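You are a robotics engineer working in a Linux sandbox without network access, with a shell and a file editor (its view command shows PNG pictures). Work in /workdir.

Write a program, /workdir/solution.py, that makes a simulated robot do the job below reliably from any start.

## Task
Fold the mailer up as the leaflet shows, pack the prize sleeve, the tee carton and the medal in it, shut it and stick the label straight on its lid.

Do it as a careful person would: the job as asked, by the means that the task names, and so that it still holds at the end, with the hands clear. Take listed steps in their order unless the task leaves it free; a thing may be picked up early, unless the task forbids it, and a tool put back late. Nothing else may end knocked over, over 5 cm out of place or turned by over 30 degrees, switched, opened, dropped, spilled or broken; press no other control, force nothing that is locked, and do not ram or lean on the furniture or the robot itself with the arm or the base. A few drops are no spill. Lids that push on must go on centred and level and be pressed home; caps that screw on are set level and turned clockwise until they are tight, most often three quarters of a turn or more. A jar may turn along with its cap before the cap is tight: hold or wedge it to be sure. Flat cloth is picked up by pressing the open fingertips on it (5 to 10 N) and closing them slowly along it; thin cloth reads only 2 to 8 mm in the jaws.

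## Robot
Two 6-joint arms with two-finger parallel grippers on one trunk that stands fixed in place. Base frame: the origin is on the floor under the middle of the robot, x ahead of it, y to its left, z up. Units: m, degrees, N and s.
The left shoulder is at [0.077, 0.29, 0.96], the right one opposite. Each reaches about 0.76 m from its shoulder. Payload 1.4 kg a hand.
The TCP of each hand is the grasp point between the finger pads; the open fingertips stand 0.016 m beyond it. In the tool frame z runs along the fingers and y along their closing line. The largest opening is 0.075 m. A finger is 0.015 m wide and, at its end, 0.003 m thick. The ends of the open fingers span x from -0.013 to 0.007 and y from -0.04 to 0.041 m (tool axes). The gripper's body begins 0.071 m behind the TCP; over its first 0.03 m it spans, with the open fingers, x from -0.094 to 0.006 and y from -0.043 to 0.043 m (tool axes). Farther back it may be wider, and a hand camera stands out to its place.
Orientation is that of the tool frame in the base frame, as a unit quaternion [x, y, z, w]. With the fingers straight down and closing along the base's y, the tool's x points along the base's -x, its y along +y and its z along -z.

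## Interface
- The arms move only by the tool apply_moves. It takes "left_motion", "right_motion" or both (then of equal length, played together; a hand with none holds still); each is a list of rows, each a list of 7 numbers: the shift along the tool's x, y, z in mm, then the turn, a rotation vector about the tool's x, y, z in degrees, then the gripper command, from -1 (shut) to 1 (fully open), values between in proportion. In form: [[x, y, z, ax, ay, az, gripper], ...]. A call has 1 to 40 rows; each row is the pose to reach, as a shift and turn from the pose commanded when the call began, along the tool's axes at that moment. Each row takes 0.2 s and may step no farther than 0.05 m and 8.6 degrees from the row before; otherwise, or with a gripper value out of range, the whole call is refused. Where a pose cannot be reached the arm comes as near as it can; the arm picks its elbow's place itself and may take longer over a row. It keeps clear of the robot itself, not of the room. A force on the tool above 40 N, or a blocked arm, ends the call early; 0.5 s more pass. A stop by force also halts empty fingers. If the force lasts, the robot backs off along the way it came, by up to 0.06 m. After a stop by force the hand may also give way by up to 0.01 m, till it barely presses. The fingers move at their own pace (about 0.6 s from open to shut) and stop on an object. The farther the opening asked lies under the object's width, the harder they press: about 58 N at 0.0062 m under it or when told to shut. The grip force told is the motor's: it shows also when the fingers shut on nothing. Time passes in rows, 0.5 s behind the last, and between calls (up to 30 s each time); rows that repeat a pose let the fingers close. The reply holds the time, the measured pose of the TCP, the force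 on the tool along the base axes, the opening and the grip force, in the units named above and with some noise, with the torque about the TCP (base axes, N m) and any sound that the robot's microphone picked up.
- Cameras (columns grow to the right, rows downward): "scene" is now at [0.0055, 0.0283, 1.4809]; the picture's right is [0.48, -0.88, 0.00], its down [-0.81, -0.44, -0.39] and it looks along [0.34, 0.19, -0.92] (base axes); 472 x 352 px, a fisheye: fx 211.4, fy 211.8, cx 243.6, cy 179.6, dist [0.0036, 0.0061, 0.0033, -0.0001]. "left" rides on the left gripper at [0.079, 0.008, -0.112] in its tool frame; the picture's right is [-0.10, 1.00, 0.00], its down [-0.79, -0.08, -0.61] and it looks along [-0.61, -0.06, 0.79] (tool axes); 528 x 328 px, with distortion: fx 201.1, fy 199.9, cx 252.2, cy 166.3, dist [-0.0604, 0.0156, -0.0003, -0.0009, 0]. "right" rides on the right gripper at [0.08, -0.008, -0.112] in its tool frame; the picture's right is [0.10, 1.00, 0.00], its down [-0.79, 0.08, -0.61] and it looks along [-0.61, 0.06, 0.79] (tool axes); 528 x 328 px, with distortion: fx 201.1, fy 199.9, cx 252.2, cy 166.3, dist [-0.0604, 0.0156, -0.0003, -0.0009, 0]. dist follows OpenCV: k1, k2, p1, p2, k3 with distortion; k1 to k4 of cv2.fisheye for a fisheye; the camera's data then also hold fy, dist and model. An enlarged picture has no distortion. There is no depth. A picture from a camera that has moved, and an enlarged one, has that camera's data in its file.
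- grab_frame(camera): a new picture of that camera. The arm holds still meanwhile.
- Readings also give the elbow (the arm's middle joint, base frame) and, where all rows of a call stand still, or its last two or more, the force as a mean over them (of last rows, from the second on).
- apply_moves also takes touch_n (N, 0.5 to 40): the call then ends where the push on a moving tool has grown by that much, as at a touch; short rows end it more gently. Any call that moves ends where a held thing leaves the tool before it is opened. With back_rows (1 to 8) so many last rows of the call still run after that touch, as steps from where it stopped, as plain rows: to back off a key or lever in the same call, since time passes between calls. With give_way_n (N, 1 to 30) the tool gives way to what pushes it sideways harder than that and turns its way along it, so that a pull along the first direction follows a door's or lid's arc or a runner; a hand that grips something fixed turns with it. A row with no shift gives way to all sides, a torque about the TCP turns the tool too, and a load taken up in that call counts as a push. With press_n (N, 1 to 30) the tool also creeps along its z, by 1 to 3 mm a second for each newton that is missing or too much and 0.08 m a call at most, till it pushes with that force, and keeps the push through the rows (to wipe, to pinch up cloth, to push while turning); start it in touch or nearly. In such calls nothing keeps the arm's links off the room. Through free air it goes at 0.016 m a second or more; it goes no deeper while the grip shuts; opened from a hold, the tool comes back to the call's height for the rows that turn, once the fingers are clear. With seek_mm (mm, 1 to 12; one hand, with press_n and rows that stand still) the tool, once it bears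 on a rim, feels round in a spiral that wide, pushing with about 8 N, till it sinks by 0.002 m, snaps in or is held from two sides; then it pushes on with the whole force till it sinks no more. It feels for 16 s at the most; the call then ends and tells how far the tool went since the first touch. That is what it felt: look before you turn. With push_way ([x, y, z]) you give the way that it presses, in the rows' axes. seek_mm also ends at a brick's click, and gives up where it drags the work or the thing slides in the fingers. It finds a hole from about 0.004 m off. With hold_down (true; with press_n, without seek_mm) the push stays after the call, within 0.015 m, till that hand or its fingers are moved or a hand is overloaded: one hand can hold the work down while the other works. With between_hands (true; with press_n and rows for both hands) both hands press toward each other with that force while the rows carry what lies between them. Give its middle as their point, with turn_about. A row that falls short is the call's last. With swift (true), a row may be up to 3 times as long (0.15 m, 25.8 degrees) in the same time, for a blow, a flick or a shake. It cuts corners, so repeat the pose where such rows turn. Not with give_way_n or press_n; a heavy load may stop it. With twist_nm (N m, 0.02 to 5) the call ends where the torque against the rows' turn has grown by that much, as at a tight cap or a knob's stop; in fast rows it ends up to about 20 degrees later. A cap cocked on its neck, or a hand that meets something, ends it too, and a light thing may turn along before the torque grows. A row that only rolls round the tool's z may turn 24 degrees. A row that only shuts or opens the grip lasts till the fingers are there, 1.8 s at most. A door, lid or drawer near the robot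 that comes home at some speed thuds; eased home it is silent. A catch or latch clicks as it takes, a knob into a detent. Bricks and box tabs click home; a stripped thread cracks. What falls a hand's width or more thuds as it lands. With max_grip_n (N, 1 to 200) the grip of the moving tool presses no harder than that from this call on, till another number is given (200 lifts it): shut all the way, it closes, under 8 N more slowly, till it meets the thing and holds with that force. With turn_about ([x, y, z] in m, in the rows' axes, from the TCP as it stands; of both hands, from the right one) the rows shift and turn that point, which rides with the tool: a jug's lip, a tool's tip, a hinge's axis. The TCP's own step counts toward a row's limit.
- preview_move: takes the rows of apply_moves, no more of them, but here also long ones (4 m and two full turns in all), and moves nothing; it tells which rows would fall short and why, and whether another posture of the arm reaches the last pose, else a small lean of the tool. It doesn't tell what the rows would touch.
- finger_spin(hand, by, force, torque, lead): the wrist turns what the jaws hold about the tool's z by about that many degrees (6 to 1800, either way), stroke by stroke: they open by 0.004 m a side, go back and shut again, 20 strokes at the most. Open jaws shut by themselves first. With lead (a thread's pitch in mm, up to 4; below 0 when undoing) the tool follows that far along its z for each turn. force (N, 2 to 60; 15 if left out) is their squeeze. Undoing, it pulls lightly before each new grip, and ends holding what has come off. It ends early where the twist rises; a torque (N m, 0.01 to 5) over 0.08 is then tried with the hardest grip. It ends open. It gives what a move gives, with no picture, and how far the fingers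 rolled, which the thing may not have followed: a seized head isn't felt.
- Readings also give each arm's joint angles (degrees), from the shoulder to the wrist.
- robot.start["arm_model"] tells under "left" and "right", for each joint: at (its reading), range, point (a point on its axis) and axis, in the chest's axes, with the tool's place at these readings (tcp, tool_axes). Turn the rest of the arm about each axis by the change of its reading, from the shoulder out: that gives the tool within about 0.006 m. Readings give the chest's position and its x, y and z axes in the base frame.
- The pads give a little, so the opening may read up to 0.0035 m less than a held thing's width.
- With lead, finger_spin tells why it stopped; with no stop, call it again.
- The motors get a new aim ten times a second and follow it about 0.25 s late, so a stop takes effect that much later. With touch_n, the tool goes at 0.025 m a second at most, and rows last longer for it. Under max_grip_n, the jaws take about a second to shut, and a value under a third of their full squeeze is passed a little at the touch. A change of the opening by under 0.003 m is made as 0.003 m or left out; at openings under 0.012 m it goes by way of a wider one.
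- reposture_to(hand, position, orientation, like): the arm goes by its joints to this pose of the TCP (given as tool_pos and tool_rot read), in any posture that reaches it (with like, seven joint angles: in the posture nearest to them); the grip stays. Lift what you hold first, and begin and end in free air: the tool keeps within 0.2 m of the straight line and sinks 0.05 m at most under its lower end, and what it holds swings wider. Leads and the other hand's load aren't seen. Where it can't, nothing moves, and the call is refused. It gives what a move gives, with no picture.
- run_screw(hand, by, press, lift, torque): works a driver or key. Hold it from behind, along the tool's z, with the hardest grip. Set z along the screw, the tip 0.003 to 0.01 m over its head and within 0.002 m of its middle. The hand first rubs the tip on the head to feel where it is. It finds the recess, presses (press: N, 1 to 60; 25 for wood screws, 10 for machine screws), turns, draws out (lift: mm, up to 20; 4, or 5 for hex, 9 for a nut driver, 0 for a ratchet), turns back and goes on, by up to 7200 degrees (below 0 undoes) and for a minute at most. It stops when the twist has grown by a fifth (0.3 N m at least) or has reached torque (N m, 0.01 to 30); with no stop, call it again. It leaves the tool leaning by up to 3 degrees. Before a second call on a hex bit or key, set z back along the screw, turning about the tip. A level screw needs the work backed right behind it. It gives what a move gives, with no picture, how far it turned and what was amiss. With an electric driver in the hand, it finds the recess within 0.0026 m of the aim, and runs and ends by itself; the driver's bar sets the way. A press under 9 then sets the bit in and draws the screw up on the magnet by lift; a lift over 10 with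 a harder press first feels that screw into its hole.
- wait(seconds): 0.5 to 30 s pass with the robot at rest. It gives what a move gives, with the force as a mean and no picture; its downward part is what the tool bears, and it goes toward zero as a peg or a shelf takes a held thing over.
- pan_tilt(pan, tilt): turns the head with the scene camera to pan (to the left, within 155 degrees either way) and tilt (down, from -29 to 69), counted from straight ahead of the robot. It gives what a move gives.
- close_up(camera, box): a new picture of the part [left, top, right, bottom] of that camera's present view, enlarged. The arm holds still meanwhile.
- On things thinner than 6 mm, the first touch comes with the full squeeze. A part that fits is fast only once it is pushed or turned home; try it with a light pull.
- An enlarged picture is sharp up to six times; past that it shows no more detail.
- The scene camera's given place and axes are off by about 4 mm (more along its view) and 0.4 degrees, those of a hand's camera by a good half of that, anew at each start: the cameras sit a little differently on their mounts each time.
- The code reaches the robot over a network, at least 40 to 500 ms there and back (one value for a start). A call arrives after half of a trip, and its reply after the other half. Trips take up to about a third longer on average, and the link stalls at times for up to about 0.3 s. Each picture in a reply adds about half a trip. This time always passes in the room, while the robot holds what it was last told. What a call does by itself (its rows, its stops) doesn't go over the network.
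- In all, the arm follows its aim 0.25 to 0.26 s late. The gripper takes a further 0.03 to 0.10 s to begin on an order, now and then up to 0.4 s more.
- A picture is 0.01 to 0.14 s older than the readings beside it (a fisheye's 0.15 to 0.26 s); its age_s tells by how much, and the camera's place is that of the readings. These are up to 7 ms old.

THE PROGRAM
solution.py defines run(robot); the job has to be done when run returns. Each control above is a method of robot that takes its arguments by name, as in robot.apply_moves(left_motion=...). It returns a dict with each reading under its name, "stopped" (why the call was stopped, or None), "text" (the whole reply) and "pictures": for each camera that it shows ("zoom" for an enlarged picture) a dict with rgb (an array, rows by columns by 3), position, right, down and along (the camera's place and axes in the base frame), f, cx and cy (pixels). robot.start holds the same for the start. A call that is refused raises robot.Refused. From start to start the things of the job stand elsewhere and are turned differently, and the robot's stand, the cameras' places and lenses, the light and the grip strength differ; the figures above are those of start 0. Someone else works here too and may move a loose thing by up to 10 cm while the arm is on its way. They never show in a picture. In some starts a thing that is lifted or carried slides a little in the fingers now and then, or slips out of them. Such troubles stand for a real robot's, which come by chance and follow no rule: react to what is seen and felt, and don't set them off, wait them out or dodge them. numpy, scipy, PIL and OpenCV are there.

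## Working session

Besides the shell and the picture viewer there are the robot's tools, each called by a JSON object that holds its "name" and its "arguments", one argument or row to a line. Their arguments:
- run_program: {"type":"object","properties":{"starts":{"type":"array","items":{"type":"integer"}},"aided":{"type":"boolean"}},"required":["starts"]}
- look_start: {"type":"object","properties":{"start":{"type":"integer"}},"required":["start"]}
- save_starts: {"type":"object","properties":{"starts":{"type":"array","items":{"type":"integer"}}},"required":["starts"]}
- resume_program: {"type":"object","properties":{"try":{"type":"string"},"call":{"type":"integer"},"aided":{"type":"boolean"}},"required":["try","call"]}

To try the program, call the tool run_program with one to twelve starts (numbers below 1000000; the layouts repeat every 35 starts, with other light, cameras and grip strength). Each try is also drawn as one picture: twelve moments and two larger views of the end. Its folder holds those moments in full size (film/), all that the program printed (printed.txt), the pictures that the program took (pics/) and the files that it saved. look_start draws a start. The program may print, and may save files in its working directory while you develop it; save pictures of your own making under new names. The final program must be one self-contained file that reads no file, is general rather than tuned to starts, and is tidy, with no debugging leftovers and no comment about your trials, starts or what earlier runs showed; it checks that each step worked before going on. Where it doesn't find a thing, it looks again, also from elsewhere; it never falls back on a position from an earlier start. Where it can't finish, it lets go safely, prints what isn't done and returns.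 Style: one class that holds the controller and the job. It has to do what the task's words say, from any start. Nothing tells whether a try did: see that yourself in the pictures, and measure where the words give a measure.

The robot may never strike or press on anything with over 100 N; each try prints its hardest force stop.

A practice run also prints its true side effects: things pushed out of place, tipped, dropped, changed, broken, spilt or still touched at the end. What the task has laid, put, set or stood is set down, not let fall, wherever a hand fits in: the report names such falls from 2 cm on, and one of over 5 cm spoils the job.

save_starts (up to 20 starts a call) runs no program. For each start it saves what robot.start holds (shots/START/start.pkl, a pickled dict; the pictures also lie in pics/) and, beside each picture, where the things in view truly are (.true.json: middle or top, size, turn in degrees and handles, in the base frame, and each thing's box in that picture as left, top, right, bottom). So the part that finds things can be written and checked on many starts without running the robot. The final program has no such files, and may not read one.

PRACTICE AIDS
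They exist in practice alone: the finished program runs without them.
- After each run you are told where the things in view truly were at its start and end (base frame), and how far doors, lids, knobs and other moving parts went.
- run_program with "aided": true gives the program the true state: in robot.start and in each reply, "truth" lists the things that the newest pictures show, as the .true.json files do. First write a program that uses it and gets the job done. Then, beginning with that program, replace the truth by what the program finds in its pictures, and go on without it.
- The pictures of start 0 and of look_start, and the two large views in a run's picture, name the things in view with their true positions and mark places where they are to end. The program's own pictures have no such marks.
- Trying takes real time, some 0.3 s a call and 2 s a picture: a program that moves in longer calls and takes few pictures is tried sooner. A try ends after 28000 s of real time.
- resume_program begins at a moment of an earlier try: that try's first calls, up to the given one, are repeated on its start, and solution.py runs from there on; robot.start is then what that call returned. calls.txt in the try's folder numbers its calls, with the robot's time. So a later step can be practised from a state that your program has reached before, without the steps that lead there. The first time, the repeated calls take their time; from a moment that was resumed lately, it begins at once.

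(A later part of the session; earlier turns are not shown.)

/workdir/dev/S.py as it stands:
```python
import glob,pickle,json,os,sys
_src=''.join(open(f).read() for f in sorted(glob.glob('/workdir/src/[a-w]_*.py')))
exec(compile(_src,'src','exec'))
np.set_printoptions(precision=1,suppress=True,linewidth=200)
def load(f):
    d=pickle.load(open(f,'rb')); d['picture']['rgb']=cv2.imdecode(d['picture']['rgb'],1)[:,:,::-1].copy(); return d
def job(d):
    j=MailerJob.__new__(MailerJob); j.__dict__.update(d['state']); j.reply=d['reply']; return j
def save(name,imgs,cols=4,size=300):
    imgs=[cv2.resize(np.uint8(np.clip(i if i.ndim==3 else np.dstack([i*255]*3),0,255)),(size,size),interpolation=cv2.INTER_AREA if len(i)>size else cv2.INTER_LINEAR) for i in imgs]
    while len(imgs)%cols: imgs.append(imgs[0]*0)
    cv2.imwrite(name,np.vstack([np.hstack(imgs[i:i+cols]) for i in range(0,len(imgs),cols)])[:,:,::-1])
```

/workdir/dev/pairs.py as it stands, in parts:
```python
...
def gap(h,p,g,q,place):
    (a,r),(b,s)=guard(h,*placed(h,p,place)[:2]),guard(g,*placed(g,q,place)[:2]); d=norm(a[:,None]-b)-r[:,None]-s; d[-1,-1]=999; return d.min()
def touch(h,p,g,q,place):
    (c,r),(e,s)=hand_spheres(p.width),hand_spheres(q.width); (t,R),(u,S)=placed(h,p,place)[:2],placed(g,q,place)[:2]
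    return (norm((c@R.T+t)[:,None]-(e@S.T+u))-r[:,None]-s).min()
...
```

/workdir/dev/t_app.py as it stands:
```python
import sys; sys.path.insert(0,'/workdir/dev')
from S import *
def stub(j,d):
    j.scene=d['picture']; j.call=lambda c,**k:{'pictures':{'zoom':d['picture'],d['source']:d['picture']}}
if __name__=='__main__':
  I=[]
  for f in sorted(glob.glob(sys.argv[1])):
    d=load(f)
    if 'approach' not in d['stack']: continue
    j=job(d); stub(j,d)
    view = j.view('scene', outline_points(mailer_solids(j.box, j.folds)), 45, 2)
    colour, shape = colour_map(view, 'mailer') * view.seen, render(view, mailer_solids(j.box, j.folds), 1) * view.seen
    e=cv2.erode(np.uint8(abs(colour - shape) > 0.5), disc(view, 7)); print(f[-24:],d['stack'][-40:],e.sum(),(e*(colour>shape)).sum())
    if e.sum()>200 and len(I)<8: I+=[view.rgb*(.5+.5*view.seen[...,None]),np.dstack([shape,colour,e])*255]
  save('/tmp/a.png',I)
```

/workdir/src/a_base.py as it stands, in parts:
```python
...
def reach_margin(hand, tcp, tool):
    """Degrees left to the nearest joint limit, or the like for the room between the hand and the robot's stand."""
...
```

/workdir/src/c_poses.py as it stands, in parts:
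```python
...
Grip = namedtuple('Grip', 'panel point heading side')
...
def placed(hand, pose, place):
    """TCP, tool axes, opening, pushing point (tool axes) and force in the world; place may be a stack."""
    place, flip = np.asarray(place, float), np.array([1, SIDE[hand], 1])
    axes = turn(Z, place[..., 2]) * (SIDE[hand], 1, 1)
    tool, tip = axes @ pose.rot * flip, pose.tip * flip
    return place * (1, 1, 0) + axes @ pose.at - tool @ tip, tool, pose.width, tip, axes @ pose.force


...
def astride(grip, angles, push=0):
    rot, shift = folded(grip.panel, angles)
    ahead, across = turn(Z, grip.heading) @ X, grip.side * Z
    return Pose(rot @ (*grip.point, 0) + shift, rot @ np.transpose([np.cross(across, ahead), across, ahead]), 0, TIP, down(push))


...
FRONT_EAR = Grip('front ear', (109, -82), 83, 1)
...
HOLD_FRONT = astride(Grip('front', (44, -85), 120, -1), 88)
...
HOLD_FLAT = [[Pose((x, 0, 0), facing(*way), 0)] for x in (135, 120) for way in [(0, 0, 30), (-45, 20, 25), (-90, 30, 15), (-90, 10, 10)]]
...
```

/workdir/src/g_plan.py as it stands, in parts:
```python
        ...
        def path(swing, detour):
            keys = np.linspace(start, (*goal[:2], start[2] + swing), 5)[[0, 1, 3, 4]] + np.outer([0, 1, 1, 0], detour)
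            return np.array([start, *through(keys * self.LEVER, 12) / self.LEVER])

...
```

```bash
cd /workdir; ls runs | tail -12; W=170 dev/lg 073_start7 0 | tail -60; cat src/x2.py; cat dev/t_watch.py; cat dev/t_plan.py
```

```text
070_start0
070_start12
070_start3
070_start7
071_start12
071_start7
072_start12
073_start0
073_start12
073_start21
073_start3
073_start7
64 grip front>shift>pick>clamp left 42.3
66 grip front>shift>set_down left 42.3
69 shifted to [580. 360. -90.]
69 SHIFT tee carton [636.6 112. -38.6]
70 measure tee carton scene [636.6 112. -38.7] err [-0.4 -3. -0.7]
73 measure tee carton right [633.8 113.3 -38.4] err [-3.2 -1.7 -0.4]
75 grip front>shift>pick>clamp right 38.8
77 grip front>shift>set_down right 38.8
80 shifted to [ 620. -440. -60.]
87 watch [422.6 -26.8 -55.5] m0.83 err [-2.4 0.2 -0.5] 
94 watch [423.4 -21.9 -49.9] m0.83 err [-2.6 0.1 -0.9] 
108 watch [423.4 -22.1 -49.5] m0.79 err [-1.6 -0.1 -0.5] F=7 Rbe=4(0)
119 watch [422.3 -22.7 -49.1] m0.79 err [-1.7 0.3 -1.1] F=12 Rbe=4(0)
123 grip front>lift>clamp left 2.6
126 grip front>bend left 2.7
128 grip front>bend left 2.5
129 grip front>carry left 2.5
132 watch [407.7 73.3 -54.5] m0.90 err [-1.3 0.3 -0.5] F=85 Lfe=-13 Rfe=-10 Rbe=6 Lw=-4(0)
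132 == STEP 4 bending a back ear
147 watch [407.7 73.4 -54.4] m0.92 err [-1.3 0.4 -0.4] F=86 T=-4 Lfe=-14 Rfe=-11 Rbe=7(0) Lw=-4
158 watch [407.6 73. -54.5] m0.92 err [-1.4 0. -0.5] F=86 T=-4 Lfe=-14 Rfe=-11 Lbe=12 Rbe=8(0) Lw=-5
162 grip handle>lift>clamp left 2.1
163 grip handle>bend left 2.1
165 grip handle>bend left 2.1
170 watch [407.9 74.3 -54.6] m0.93 err [-1.1 0.3 -0.6] F=85 T=-4 Lfe=-14 Rfe=-11 Lbe=65 Rbe=7 Lw=-4(0)
170 == STEP 5 folding the back wall
175 grip back>take>clamp left 2.0
176 grip back>bend left 2.0
177 grip back>carry left 2.1
178 grip back>bend left 4.3
180 grip back>bend left 2.1
181 grip back>carry left 2.1
184 watch [ 411.2 122.1 -104.9] m0.97 err [-0.8 -0.9 -0.9] F=86 B=77 Lfe=-12 Rfe=-13 Lbe=23(21)
184 == STEP 6 folding the left ears
189 grip ears>stage>take>clamp left 2.6
190 grip ears>stage>carry left 2.6
193 watch [433.2 101.5 -84.2] m0.94 err [ 0.2 -0.5 -0.2] F=87 B=76 Lfe=-13 Rfe=-13 Lbe=21
200 grip ears>take>clamp left 2.1
201 grip ears>bend left 2.1
203 grip ears>bend left 2.1
209 grip ears>take>clamp left 2.0
210 grip ears>bend left 2.0
212 grip ears>bend left 2.0
217 watch [432.7 101.8 -83.9] m0.76 err [-0.3 -1.2 0.1] F=85 B=66 Lfe=86 Rfe=-14 Lbe=81 Lw=-1(64)
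217 == STEP 7 folding the right ears
222 grip ears>stage>take>clamp left 2.5
223 grip ears>stage>carry left 2.5
226 watch [405.4 80.7 -71.9] m0.85 err [ 0.4 -0.3 -0.9] F=87 B=65 Lfe=86 Rfe=-13 Lbe=81 Lw=-2(64)
233 grip ears>take>clamp right 0.0
238 watch [405.6 80.2 -72.1] m0.86 err [-0.4 -0.8 -0.1] F=87 B=64 Lfe=86 Rfe=-13 Lbe=81 Lw=-2(64)
238 FAILED folding the right ears : the right hand holds 0.0 mm instead of 2.7 mm
238 == STEP 7 folding the right ears
246 grip ears>take>clamp right 0.0
251 watch [406. 80.2 -72.2] m0.85 err [-0. -0.8 -0.2] F=87 B=64 Ri=4 Lfe=86 Rfe=-13 Lbe=81 Lw=-3(64)
251 FAILED folding the right ears : the right hand holds 0.0 mm instead of 2.7 mm
251 == STEP 7 folding the right ears
259 grip ears>take>clamp right 0.0
264 watch [406.2 80. -72.3] m0.85 err [-0.8 -1. -0.3] F=87 B=65 Ri=4 Lfe=86 Rfe=-13 Lbe=81 Lw=-3(64)
264 FAILED folding the right ears : the right hand holds 0.0 mm instead of 2.7 mm
264 END real 2081 cpu 53
def run(robot):
    j = MailerJob(robot); rng = np.random.default_rng(int(abs(j.read('left')[0][0]) * 100)); j.call('pan_tilt', pan=0, tilt=60); j.park(*sorted(HANDS, key=lambda hand: SIDE[hand] * j.read(hand)[0][1]))
    POSES = [p for _, needs in STATIONS.values() for _, options in needs for poses in options for p in poses] + [on_label(60, 0), HOLD_LABEL] * 6
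    HOLD = [p[0] for p in HOLD_FLAT[:4]] + [HOLD_FRONT, HOLD_FRONT, astride(HOLD_BACK, (85, 82)), HOLD_SIDE, HOLD_LABEL]
    out, t0 = [], time.time()
    def rows(h, tcps, tool, w):
        p, R = j.sent[h]; return [np.r_[(t - p) @ R, vector_of(R.T @ tool), w].tolist() for t in tcps]
    for k in range(18):
        g = HANDS[k // 9]; h = OTHER[g]; place = rng.uniform((350, -50, -110), (450, 50, -70))
        j.travel(h, Pose((330, 330, 230), facing(-70, 30), 75 * (k % 2)), ROBOT); j.travel(g, shifted(HOLD[k % 9], 170 * Z), place); n = 0
        for _ in range(300):
            d = rng.normal(size=3) * 0.7 + (0, -SIDE[h], 0); d /= norm(d)
            tcp, tool = placed(h, POSES[rng.integers(len(POSES))], place + (0, 0, rng.uniform(-25, 25)))[:2]
            tcp = j.read(g)[0] + j.read(g)[1] @ rng.uniform((-60, -30, -130), (60, 30, 0)) - tool @ rng.uniform((-60, -30, -130), (60, 30, 0))
            path = tcp + np.outer(np.linspace(260, 60, 21), d)
            q = inverse(h, path, np.broadcast_to(tool, (21, 3, 3)))
            if np.minimum(q - JOINT_RANGE[0], JOINT_RANGE[1] - q).min() < 2: continue
            try: r = robot.preview_move(**{h + '_motion': rows(h, path, tool, j.width(h) // 38 * 2 - 1)})
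            except robot.Refused as e: log(e); continue
            out.append((h, path, tool, j.width(h), j.read(g), r['text'])); n += 1
            if n >= 28: break
    pickle.dump(out, open('prev.pkl', 'wb')); print(len(out), time.time() - t0)
import sys,time; sys.path.insert(0,'/workdir/dev')
from t_app import *
src=open('/workdir/src/z_dev.py').read(); exec(src[src.index('SHORT ='):src.index('class Halt')])
def one(f):
    d=load(f); j=job(d); stub(j,d)
    if j.box is None or 'mailer' not in d['truth']: return
    def no(): raise RuntimeError('overview')
    j.overview=no; j.leaflet=None; t=time.process_time(); T={SHORT.get(n[7:]):t.get('now') for n,t in d['truth'].items() if SHORT.get(n[7:])}; m=d['truth']['mailer']; f0=dict(j.folds)
    try: j.watch(j.doubts)
    except RuntimeError as e: return f'{f[16:-4]} FAIL {j.matched:.2f}'
    bad=' '.join(f"{abbr(n)}={a:.0f}({T[n]:.0f},was {f0[n]:.0f})" for n,a in j.folds.items() if n in T and abs(T[n]-a)>float(os.environ.get('TOL',5)))
    e=wrap(j.box-(m['centre'][0]*1000,m['centre'][1]*1000,m['yaw']))
    if bad or abs(e[2])>1.3 or os.environ.get('ALL'): return f"{f[16:-4]} m{j.matched:.2f} {e} {bad} {time.process_time()-t:.1f}s"
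if __name__=='__main__':
    from multiprocessing import Pool
    cv2.setNumThreads(1); F=[f for a in sys.argv[1:] for f in sorted(glob.glob(f'data/pics/watch_{a}.pkl'))]; print(len(F))
    for r in Pool(2).imap(one,F):
        if r: print(r,flush=True)
import sys,time; sys.path.insert(0,'/workdir/dev')
from S import *
NM={'sleeve':'prize sleeve','tee carton':'tee carton','medal':'medal'}
L=pickle.load(open('/workdir/data/layouts.pkl','rb'))
def mk(s):
    st=pickle.load(open(f'/workdir/shots/{s}/start.pkl','rb')); l=L[s]; T=l['T']
    class R: start=st
    j=MailerJob(R); j.edge=l['edge']; v=View(*l['leaflet'][0]); m=np.uint8(l['leaflet'][1]<=0); n,lab,stt,_=cv2.connectedComponentsWithStats(m); j.leaflet=v,l['leaflet'][1]
    P=lambda n,d=0:np.array([T[n]['centre'][0]*1000,T[n]['centre'][1]*1000,T[n]['yaw']+d])
    j.box=P('mailer'); j.things={n:P(NM[n],-90) for n in NM}; j.label=P('label'); j.things['block']=np.r_[to_world(j.label,BLOCK_BEHIND_LABEL)[:2],j.label[2]]
    return j
if __name__=='__main__':
  for s in map(int,sys.argv[1:]) if sys.argv[1:] else range(35):
    j=mk(s); t=time.time(); j.plan(); place,folds=j.box,{}; w=[]
    for n,g in j.stations.items(): w.append(j.box_ease(folds,j.way(place,g,folds)).min()); place,folds=g,STATIONS[n][0]
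    print(s,int(j.edge),j.things['block'][:2].astype(int),' '.join(f"{n[0]}{n.split()[-1][0]}({p[0]:.0f},{p[1]:.0f},{p[2]:.0f})={j.fitness(n,p)[0]:.0f}" for n,p in j.stations.items()),'way',np.round(w).astype(int).min(),f'{time.time()-t:.0f}s',flush=True)
```

```bash
cd /workdir; cat dev/dry3.py; cat dev/show.py; cat dev/t_app.py; cat dev/pairs.py | head -40; ls data/pics | wc -l
```

```text
# plays the whole job on the program's own belief; reports reach, clearances and time
import sys,time,traceback; sys.path.insert(0,'/workdir/dev')
from t_plan import *
class Dry(MailerJob):
    def call(s,c,**k):
        r=s.reply=dict(s.reply); r['text']=''; r['stopped']=None; s.n+=1
        if c=='apply_moves':
            start={h:s.read(h) for h in HANDS}; n=max(len(k.get(h+'_motion',[])) for h in HANDS); assert n<=40
            for i in range(n):
                for h in HANDS:
                    if h+'_motion' in k:
                        w=k[h+'_motion'][i]; p,R=start[h]; r[h+'_tool_pos']=(p+R@w[:3]+TABLE)/1000; r[h+'_tool_rot']=Rotation.from_matrix(R@matrix_of(w[3:6])).as_quat(); r[h+'_width']=max((w[6]+1)*.0375,.002)
                if i%2==0 or i==n-1:
                    B={h:s.spheres(h) for h in HANDS}; m=s.worst.setdefault(s.step,{})
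                    v={'arms':(norm(B['left'][0][:,None]-B['right'][0])-B['left'][1][:,None]-B['right'][1]).min(),'reach':min(reach_margin(h,*s.read(h)) for h in HANDS)}
                    if 'block' in s.things and 'label' not in s.step: v['fix']=min((s.room(c_,s.fixtures())-r_).min() for c_,r_ in B.values())
                    for a,b in v.items(): m[a]=min(m.get(a,99),b)
            r['time_s']+=n*.2+.8
        else: r['time_s']+=k.get('seconds',.5)
        return r
    def watch(s,d=None): s.pics+=1
    def approach(s,h,p): s.travel(h,p); s.pics+=1
    def measure(s,n,near,*a,**k): s.pics+=1; return np.array(near)
    def check_grip(s,*a): pass
    def pinch(s,h,rim): super().pinch(h,rim); s.folds[crease(rim.grip.panel,h)]=15
    def overview(s):
        s.pics+=1; v=s.leaflet[0]; x=v.corner[0]+np.arange(len(v.seen))*3; y=v.corner[1]+np.arange(len(v.seen))*3; rgb=np.zeros(v.rgb.shape,np.float32)+(100,75,55)
        for n,c in dict(zip(PRIZES+('block',),[(80,35,100),(180,70,25),(140,100,20),(50,50,50)])).items():
            if n in s.things: rgb[render(v,thing_solids(n,s.things[n]),1)>.5]=c
        rgb[render(v,mailer_solids(s.box,s.folds),1)>.5]=(50,100,55)
        return v._replace(rgb=np.float32(rgb),seen=np.float32((x>s.edge)&(s.leaflet[1]>4)&(abs(y-s.y0)<590)[:,None]))
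    def survey(s): s.park(*sorted(HANDS,key=lambda h:SIDE[h]*s.read(h)[0][1])); s.plan()
    def calibrate(s,h): pass
    def shift(s,n,used):
        a=s.things[n]; g=s.prize_grip(n,a,(30,15,45,0,58),s.things); super().shift(n,used); b=s.things[n]
        s.out.append(f"{s.step[12:17]}:{n[:3]} e{g[0]:.0f} l{g[2]} ->({b[0]:.0f},{b[1]:.0f}) gap{np.min(cuboid_distance(b,SIZES[n],used[:,:3])-used[:,3]):.0f}")
for i in map(int,sys.argv[1:]):
    j=mk(i); j.__class__=Dry; j.n=j.pics=0; j.worst={}; j.out=[]; j.y0=j.box[1]; t=time.time()
    for j.step,f in j.steps().items():
        try: f()
        except RuntimeError as e: j.out.append(f'{j.step}: {e}')
    print(i,' '.join(f"({p[0]:.0f},{p[1]:.0f},{p[2]:.0f})={j.fitness(n,p)[0]:.0f}".replace('=9','') for n,p in j.stations.items()),f"calls {j.n} pics {j.pics} {j.reply['time_s']:.0f}s cpu {time.time()-t:.0f}")
    print('   ',' | '.join(j.out),'##',' '.join(f'{k.split(" ",2)[2]}:{a}={b:.0f}' for k,m in j.worst.items() for a,b in m.items() if b<(0.5 if a=='reach' else 6)),flush=True)
# show.py file... : pictures with the believed shapes drawn in
import sys; sys.path.insert(0,'/workdir/dev')
from S import *
def draw(f,extra=None,scale=None):
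    d=load(f); j=job(d); cam=j.camera(d['source'],d['picture']); im=d['picture']['rgb']; s=scale or 640/max(im.shape); im=cv2.resize(im,None,fx=s,fy=s,interpolation=cv2.INTER_CUBIC)
    solids=(mailer_solids(j.box,j.folds) if j.box is not None else [])+[x for n,p in j.things.items() for x in thing_solids(n,p)]
    for solid in ([] if os.environ.get('BARE') else extra(j,d) if extra else solids):
        for face,pr in solid:
            if pr and ((face+TABLE)/1000-cam['position']).dot(cam['along']).min()>0.02: cv2.polylines(im,[np.int32(((project(cam,face)+.5)*s-.5)*8)],True,(255,255,0),1,cv2.LINE_AA,3)
    cv2.putText(im,f[-22:-4],(5,15),0,.5,(255,0,0)); return im
def sheet(I,cols=2,name='/tmp/a.png'):
    h=max(i.shape[0] for i in I); w=max(i.shape[1] for i in I); I=[np.pad(i,((0,h-i.shape[0]),(0,w-i.shape[1]),(0,0))) for i in I]; cols=min(cols,len(I))
    while len(I)%cols: I.append(I[0]*0)
    cv2.imwrite(name,np.vstack([np.hstack(I[i:i+cols]) for i in range(0,len(I),cols)])[:,:,::-1])
if __name__=='__main__': sheet([draw(f) for f in sys.argv[1:]])
import sys; sys.path.insert(0,'/workdir/dev')
from S import *
def stub(j,d):
    j.scene=d['picture']; j.call=lambda c,**k:{'pictures':{'zoom':d['picture'],d['source']:d['picture']}}
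if __name__=='__main__':
  I=[]
  for f in sorted(glob.glob(sys.argv[1])):
    d=load(f)
    if 'approach' not in d['stack']: continue
    j=job(d); stub(j,d)
    view = j.view('scene', outline_points(mailer_solids(j.box, j.folds)), 45, 2)
    colour, shape = colour_map(view, 'mailer') * view.seen, render(view, mailer_solids(j.box, j.folds), 1) * view.seen
    e=cv2.erode(np.uint8(abs(colour - shape) > 0.5), disc(view, 7)); print(f[-24:],d['stack'][-40:],e.sum(),(e*(colour>shape)).sum())
    if e.sum()>200 and len(I)<8: I+=[view.rgb*(.5+.5*view.seen[...,None]),np.dstack([shape,colour,e])*255]
  save('/tmp/a.png',I)
import sys; sys.path.insert(0,'/workdir/dev')
from S import *
def guard(hand,tcp,tool):
    pv=forward(hand,inverse(hand,tcp,tool))[2]; w=pv[4]
    return np.array([pv[3]*.7+pv[2]*.3,pv[3],(pv[3]+w)/2,w,tcp+tool@(-12,0,-60)]),np.array([45,55,70,68,56])
def gap(h,p,g,q,place):
    (a,r),(b,s)=guard(h,*placed(h,p,place)[:2]),guard(g,*placed(g,q,place)[:2]); d=norm(a[:,None]-b)-r[:,None]-s; d[-1,-1]=999; return d.min()
def touch(h,p,g,q,place):
    (c,r),(e,s)=hand_spheres(p.width),hand_spheres(q.width); (t,R),(u,S)=placed(h,p,place)[:2],placed(g,q,place)[:2]
    return (norm((c@R.T+t)[:,None]-(e@S.T+u))-r[:,None]-s).min()
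if __name__=='__main__':
  for n,place in {'front':(420,60,-50),'ear':(405,60,-50),'left ears':(435,100,-84),'right ears':(405,40,-78),'left side':(405,40,-84),'right side':(405,40,-84)}.items():
    (h,(work,)),(g,opts)=STATIONS[n][1]; print(n)
    for o in opts:
        for q in o: print('  ',np.array([gap(h,p,g,q,place) for p in work]).round().astype(int),'up',round(min(gap(h,shifted(p,60*Z,20),g,q,place) for p in work)),'touch',round(min(touch(h,p,g,q,place) for p in work)))
  place=(405,40,-84)
  print('wing',min(gap('left',p,'right',HOLD_SIDE,place) for p in PUSH_WING+SQUEEZE_WING))
291
```

View /workdir/start0/pics/000_scene.png

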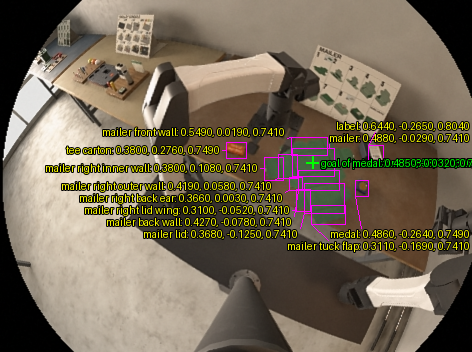

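```bash
cd /workdir; cat dev/S.py; python3 dev/pairs.py; grep -h "STEP" runs/073_start7/log.txt; grep -h "other arm\|blocked" runs/07[03]*/log.txt | cut -c1-260 | head
```

```text
import glob,pickle,json,os,sys
_src=''.join(open(f).read() for f in sorted(glob.glob('/workdir/src/[a-w]_*.py')))
exec(compile(_src,'src','exec'))
np.set_printoptions(precision=1,suppress=True,linewidth=200)
def load(f):
    d=pickle.load(open(f,'rb')); d['picture']['rgb']=cv2.imdecode(d['picture']['rgb'],1)[:,:,::-1].copy(); return d
def job(d):
    j=MailerJob.__new__(MailerJob); j.__dict__.update(d['state']); j.reply=d['reply']; return j
def save(name,imgs,cols=4,size=300):
    imgs=[cv2.resize(np.uint8(np.clip(i if i.ndim==3 else np.dstack([i*255]*3),0,255)),(size,size),interpolation=cv2.INTER_AREA if len(i)>size else cv2.INTER_LINEAR) for i in imgs]
    while len(imgs)%cols: imgs.append(imgs[0]*0)
    cv2.imwrite(name,np.vstack([np.hstack(imgs[i:i+cols]) for i in range(0,len(imgs),cols)])[:,:,::-1])
front
   [103  92 118 138 139 120 123  67  48  90] up 56 touch 13
   [ 89  92  97 119 120 104 106  58  51  99] up 51 touch 12
   [ 81  96  77 106 108  93  95  45  57 102] up 45 touch 31
   [ 87  69 114 138 139 118 121  52  25  69] up 37 touch 24
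   [ 91  78 111 132 132 113 116  58  33  79] up 42 touch -2
   [ 74  78  86 108 110  93  95  45  37  87] up 38 touch -1
   [66 82 67 95 97 82 84 31 45 91] up 33 touch 16
   [ 74  54 106 130 130 109 112  41  10  58] up 22 touch 11
ear
   [161  56 262 277 275 249 250  99 223 196] up 61 touch 81
   [168  72 267 282 280 255 256 123 233 201] up 76 touch 89
   [175  85 271 285 283 259 260 137 239 205] up 90 touch 98
   [137  33 239 256 254 229 229  79 202 174] up 38 touch 83
   [147  42 248 263 261 236 237  88 210 182] up 48 touch 70
   [155  61 253 268 266 241 242 114 220 187] up 65 touch 74
   [161  74 258 272 270 246 247 128 227 191] up 80 touch 87
   [123  20 225 242 240 215 216  68 189 160] up 25 touch 69
left ears
   [243 195  21 188 159  94] up 22 touch 36
   [245 192  23 180 157  91] up 28 touch 38
   [247 192  26 177 157  90] up 36 touch 32
   [222 176   0 170 139  75] up 2 touch 42
   [229 180   7 174 144  79] up 9 touch 25
   [231 178   8 165 142  76] up 15 touch 26
   [233 178  11 162 142  76] up 23 touch 18
   [208 161 -15 156 124  60] up -12 touch 31
right ears
   [243 195  23 188 160  94] up 23 touch 36
   [245 192  23 180 157  91] up 30 touch 38
   [247 192  26 177 157  90] up 37 touch 32
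   [222 176   1 171 139  75] up 2 touch 42
   [229 180   9 174 145  80] up 10 touch 25
   [231 178   8 165 142  76] up 17 touch 26
   [233 178  11 162 142  76] up 24 touch 18
   [208 161 -13 156 125  61] up -11 touch 31
left side
   [134  36 246 268 266 240 244 161  78  11 174 239 213 173 134 115  32  -7] up -10 touch 2
   [137  37 244 263 262 235 239 158  83  20 171 235 209 170 130 111  30  -8] up -2 touch 39
right side
   [134  37 246 268 266 240 244 161  79  13 174 239 213 173 134 115  32  -6] up -8 touch 2
   [137  38 244 263 262 235 239 158  83  20 171 235 209 170 130 111  30  -8] up -2 touch 39
wing 95.74912880786366
[4 10s] == STEP 0 finding the things
[17 12s] == STEP 1 calibrating the left arm
[37 64s] == STEP 2 calibrating the right arm
[57 102s] == STEP 3 folding the front wall
[132 317s] == STEP 4 bending a back ear
[170 413s] == STEP 5 folding the back wall
[184 467s] == STEP 6 folding the left ears
[217 559s] == STEP 7 folding the right ears
[238 611s] == STEP 7 folding the right ears
[251 646s] == STEP 7 folding the right ears
[111 237s]   ! let_go>release left hand out of reach, approached as far as the arm can: row 4 (row 4: the arm would meet the other arm; short by 0.011 m and 0.0 degrees)
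[112 239s]   ! let_go>release>park>travel left hand out of reach, approached as far as the arm can: row 1 (row 1: the arm would meet the other arm; short by 0.039 m and 2.0 degrees)
[100 217s]   ! fold_front>lift>pinch>approach>travel left hand out of reach, approached as far as the arm can: row 16 (row 16: the arm would meet the other arm; short by 0.016 m and 1.0 degrees)
[102 218s]   ! fold_front>lift>pinch>move left hand out of reach, approached as far as the arm can: row 1 (row 1: the arm would meet the other arm; short by 0.031 m and 1.0 degrees)
[103 219s]   ! fold_front>lift>pinch>move left hand out of reach, approached as far as the arm can: row 1 (row 1: the arm would meet the other arm; short by 0.037 m and 4.0 degrees)
[104 220s]   ! fold_front>lift>pinch>move left hand out of reach, approached as far as the arm can: row 1 (row 1: the arm would meet the other arm; short by 0.038 m and 4.0 degrees)
[105 221s]   ! fold_front>lift>pinch>move left hand out of reach, approached as far as the arm can: row 1 (row 1: the arm would meet the other arm; short by 0.047 m and 5.0 degrees)
[106 222s]   ! fold_front>lift>pinch>move left hand out of reach, approached as far as the arm can: row 1 (row 1: the arm would meet the other arm; short by 0.043 m and 4.0 degrees)
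[109 231s]   ! fold_front>lift>pinch>approach>travel left hand out of reach, approached as far as the arm can: row 16 (row 16: the arm would meet the other arm; short by 0.033 m and 3.0 degrees)
[111 233s]   ! fold_front>lift>pinch>move left hand out of reach, approached as far as the arm can: row 1 (row 1: the arm would meet the other arm; short by 0.028 m and 1.0 degrees)
```

```bash
cd /workdir; cat > /tmp/p.py <<'E'
import sys; sys.path.insert(0,'/workdir/dev')
from pairs import *
BE=Grip('back ear',(113,76),215,1)
work=[astride(BE,a) for a in [(76,2),(76,60),(76,100),(76,138)]]+[astride(FRONT_EAR,a) for a in [(86,-10),(86,30),(86,60),(86,90),(86,120),(86,145)]]
for place in [(435,100,-84),(405,40,-84),(405,40,-100),(420,60,-66)]:
  for q in [HOLD_FRONT,astride(Grip('front',(50,-85),130,-1),88),HOLD_FLAT[0][0]]:
    print(place,np.array([gap('left',p,'right',q,place) for p in work]).round().astype(int),np.array([touch('left',p,'right',q,place) for p in work]).round().astype(int), round(reach_margin('right',*placed('right',q,place)[:2])))
  print([round(reach_margin('left',*placed('left',p,place)[:2])) for p in work])
E
python3 /tmp/p.py; python3 dev/t_plan.py 0 3 7 12 21 28; grep -h plan runs/073_start*/log.txt | cut -c1-330
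```

```text
(435, 100, -84) [199 121  15 -63  91  85  70  46  20   1] [160  87  25 -35  -9   0  34  42  13 -20] 57
(435, 100, -84) [225 141  49 -31 125 121 106  82  56  38] [170 114  50 -27  18  27  60  70  36   6] 56
(435, 100, -84) [252 199 112  12 189 178 159 133 108  94] [217 175 111  38  84 106 141 131  91  68] 53
[32, 27, 36, 34, -3, 38, 45, 41, 43, 48]
(405, 40, -84) [199 121  15 -64  91  85  70  46  20   1] [160  87  25 -35  -9   0  34  42  13 -20] 47
(405, 40, -84) [225 141  49 -33 125 121 106  82  56  38] [170 114  50 -27  18  27  60  70  36   6] 45
(405, 40, -84) [252 199 111   6 188 177 157 132 107  92] [217 175 111  38  84 106 141 131  91  68] 47
[32, 23, 32, 22, -17, 26, 36, 32, 33, 39]
(405, 40, -100) [199 120  15 -63  91  85  70  46  20   1] [160  87  25 -35  -9   0  34  42  13 -20] 43
(405, 40, -100) [225 141  49 -30 125 121 106  82  56  38] [170 114  50 -27  18  27  60  70  36   6] 36
(405, 40, -100) [252 199 113  16 189 181 161 136 112  97] [217 175 111  38  84 106 141 131  91  68] 41
[16, 34, 37, 42, 6, 46, 40, 39, 44, 51]
(420, 60, -66) [199 121  15 -69  86  83  69  46  20   1] [160  87  25 -35  -9   0  34  42  13 -20] 41
(420, 60, -66) [225 141  49 -39 122 119 105  82  56  38] [170 114  50 -27  18  27  60  70  36   6] 37
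(420, 60, -66) [252 199 111  -3 186 176 156 131 106  92] [217 175 111  38  84 106 141 131  91  68] 27
[35, 17, 36, 4, -39, 6, 37, 32, 30, 33]
0 270 [ 657 -257] ff(435,40,-36)=9 ee(420,60,-42)=9 bb(480,40,-30)=9 le(510,80,-84)=9 re(435,40,-78)=9 ls(435,40,-78)=9 rs(435,40,-78)=9 pp(435,40,-84)=9 way 9 10s
3 192 [ 415 -304] ff(405,40,-42)=9 ee(405,40,-42)=9 bb(405,80,-90)=9 le(405,80,-90)=9 re(405,40,-78)=9 ls(405,40,-84)=9 rs(390,100,-84)=9 pp(390,100,-84)=9 way 0 8s
7 273 [ 604 -309] ff(420,-20,-48)=9 ee(405,80,-54)=9 bb(435,100,-84)=9 le(435,100,-84)=9 re(405,80,-72)=9 ls(405,80,-78)=9 rs(405,80,-78)=9 pp(405,80,-78)=9 way 9 8s
12 273 [ 616 -171] ff(420,60,-48)=9 ee(405,80,-54)=9 bb(435,100,-84)=9 le(435,100,-84)=9 re(405,40,-78)=9 ls(405,40,-84)=9 rs(405,40,-84)=9 pp(405,40,-84)=9 way 9 8s
21 321 [ 652 -351] ff(465,20,-42)=7 ee(450,160,-48)=3 bb(480,180,-72)=9 le(480,180,-72)=9 re(405,80,-72)=9 ls(420,80,-78)=9 rs(420,80,-78)=9 pp(405,80,-78)=9 way 5 9s
28 315 [ 580 -141] ff(465,100,-42)=8 ee(450,160,-48)=3 bb(480,180,-72)=9 le(480,180,-72)=9 re(405,-40,-84)=9 ls(405,-40,-84)=9 rs(405,-40,-84)=9 pp(405,-40,-84)=9 way -8 10s
[17 12s] plan edge 270.0 {'front': '[435.  40. -36.] 9', 'ear': '[420.  60. -42.] 9', 'back': '[480.  40. -30.] 9', 'left ears': '[510.  80. -84.] 9', 'right ears': '[435.  40. -78.] 9', 'left side': '[435.  40. -78.] 9', 'right side': '[435.  40. -78.] 9', 'packing': '[435.  40. -84.] 9'}
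[17 12s] plan edge 267.0 {'front': '[420.  60. -48.] 9', 'ear': '[405.  60. -48.] 9', 'back': '[480.  40. -30.] 9', 'left ears': '[480. 100. -84.] 9', 'right ears': '[405.  40. -78.] 9', 'left side': '[405.  40. -84.] 9', 'right side': '[405.  40. -84.] 9', 'packing': '[405.  40. -84.] 9'}
[17 14s] plan edge 324.0 {'front': '[465.  20. -42.] 5', 'ear': '[450. 160. -48.] 3', 'back': '[480. 180. -72.] 9', 'left ears': '[480. 180. -72.] 9', 'right ears': '[420.  60. -72.] 9', 'left side': '[420.  60. -78.] 9', 'right side': '[420.  60. -78.] 9', 'packing': '[420.  60. -84.] 9'}
[17 13s] plan edge 189.0 {'front': '[405.  40. -42.] 9', 'ear': '[405.  40. -42.] 9', 'back': '[405.  80. -90.] 9', 'left ears': '[405.  80. -90.] 9', 'right ears': '[360.  60. -72.] 9', 'left side': '[375.  60. -84.] 9', 'right side': '[360. 100. -90.] 9', 'packing': '[375. 100. -90.] 9'}
[17 12s] plan edge 273.0 {'front': '[420. -20. -48.] 9', 'ear': '[405.  80. -54.] 9', 'back': '[435. 100. -84.] 9', 'left ears': '[435. 100. -84.] 9', 'right ears': '[405.  80. -72.] 9', 'left side': '[405.  80. -78.] 9', 'right side': '[405.  80. -78.] 9', 'packing': '[405.  80. -78.] 9'}
```

```bash
cd /workdir; grep -il "slip\|slid" runs/*/*.txt | head -20; echo; grep -h -o ".\{60\}left the tool.\{80\}" runs/*/*.txt | cut -c1-220 | sort | uniq -c | sort -rn | head; grep -l "left the tool" runs/*/*.txt | wc -l; ls runs/073_start7 | grep -v "^p_\|^ck"; tail -5 runs/073_start7/printed.txt; grep -h "grip.*\(pick\|set_down\)" runs/07*/log.txt | awk '{print $NF}' | tr '\n' ' '
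```

```text
runs/034_start12/log.txt
runs/036_start12/log.txt
runs/045_start12/log.txt
runs/046_start12/log.txt
runs/047_start12/log.txt

11
calls.txt
film
film.png
log.txt
moves.txt
pics
printed.txt
solution.py
retry 238 folding the right ears : the right hand holds 0.0 mm instead of 2.7 mm
retry 251 folding the right ears : the right hand holds 0.0 mm instead of 2.7 mm
retry 264 folding the right ears : the right hand holds 0.0 mm instead of 2.7 mm
halt at 7
39.2 39.2 39.1 39.1 42.3 42.3 39.1 39.1 42.3 42.3 42.7 42.7 38.6 38.6 39.2 39.2 0.0 42.3 42.3 42.4 42.4 39.1 39.1 39.1 39.1 42.6 42.6 42.3 42.3 38.8 38.8 
```

```bash
cd /workdir; ls data/pics | grep measure | wc -l; python3 - <<'E'
import sys; sys.path.insert(0,'/workdir/dev')
from S import *
for f in sorted(glob.glob('data/pics/measure_*')):
    d=pickle.load(open(f,'rb'))
    if d['source']!='scene': print(f[10:],d['source'],[k for k in d['truth'] if 'mailer' not in k])
E
```

```text
92
measure_070_0_0062.pkl left ['prize sleeve', 'tee carton', 'medal', 'label']
measure_070_0_0073.pkl left ['prize sleeve', 'tee carton', 'medal', 'label', 'leaflet']
measure_070_0_0081.pkl left ['prize sleeve', 'tee carton', 'medal', 'label', 'leaflet']
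measure_070_0_0089.pkl left ['prize sleeve', 'tee carton', 'medal', 'label', 'leaflet']
measure_070_0_0097.pkl left ['prize sleeve', 'tee carton', 'medal', 'label', 'leaflet']
measure_070_12_0062.pkl left ['prize sleeve', 'tee carton', 'medal', 'label']
measure_070_12_0073.pkl left ['prize sleeve', 'tee carton', 'medal', 'label', 'leaflet']
measure_070_3_0062.pkl left ['prize sleeve', 'tee carton', 'medal', 'label', 'label block']
measure_070_3_0073.pkl left ['prize sleeve', 'tee carton', 'medal', 'label', 'label block']
measure_070_7_0062.pkl left ['prize sleeve', 'tee carton', 'medal', 'label']
measure_070_7_0073.pkl right ['prize sleeve', 'tee carton', 'medal', 'label', 'leaflet']
measure_073_0_0062.pkl left ['prize sleeve', 'tee carton', 'medal', 'label']
measure_073_0_0073.pkl right ['prize sleeve', 'tee carton', 'medal', 'label', 'label block']
measure_073_0_0081.pkl right ['prize sleeve', 'tee carton', 'medal', 'label', 'label block']
measure_073_0_0089.pkl right ['prize sleeve', 'tee carton', 'medal', 'label', 'label block']
measure_073_12_0062.pkl left ['prize sleeve', 'tee carton', 'medal', 'label']
measure_073_12_0073.pkl left ['prize sleeve', 'tee carton', 'medal', 'label', 'leaflet']
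measure_073_21_0062.pkl left ['prize sleeve', 'tee carton', 'medal', 'label']
measure_073_21_0075.pkl left ['prize sleeve', 'tee carton', 'medal', 'label']
measure_073_3_0062.pkl left ['prize sleeve', 'tee carton', 'medal', 'label', 'label block']
measure_073_3_0073.pkl left ['prize sleeve', 'tee carton', 'medal', 'label', 'label block']
measure_073_7_0062.pkl left ['prize sleeve', 'tee carton', 'medal', 'label']
measure_073_7_0073.pkl right ['prize sleeve', 'tee carton', 'medal', 'label', 'leaflet']
```

```bash
cd /workdir; grep -ih "slip\|slid" runs/03[46]_start12/log.txt runs/047*/log.txt | cut -c1-220 | head -5; grep -h "left the tool" runs/*/log.txt | cut -c1-200 | tail -8; python3 dev/show.py data/pics/measure_073_0_0073.pkl data/pics/measure_073_7_0062.pkl
```

```text
slipped
slipped
slipped
slipped
slipped
   ! stopped in row 3 (left hand): the held thing left the tool; the commanded pose is now the measured one
   ! stopped in row 5 (left hand): the held thing left the tool; the commanded pose is now the measured one
   ! stopped in row 6 (left hand): the held thing left the tool; the commanded pose is now the measured one
   ! stopped in row 5 (left hand): the held thing left the tool; the commanded pose is now the measured one
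   ! stopped in row 6 (left hand): the held thing left the tool; the commanded pose is now the measured one
   ! stopped in row 3 (left hand): the held thing left the tool; the commanded pose is now the measured one
   ! stopped in row 5 (right hand): the held thing left the tool; the commanded pose is now the measured one
   ! stopped in row 24 (right hand): the held thing left the tool; the commanded pose is now the measured one
```

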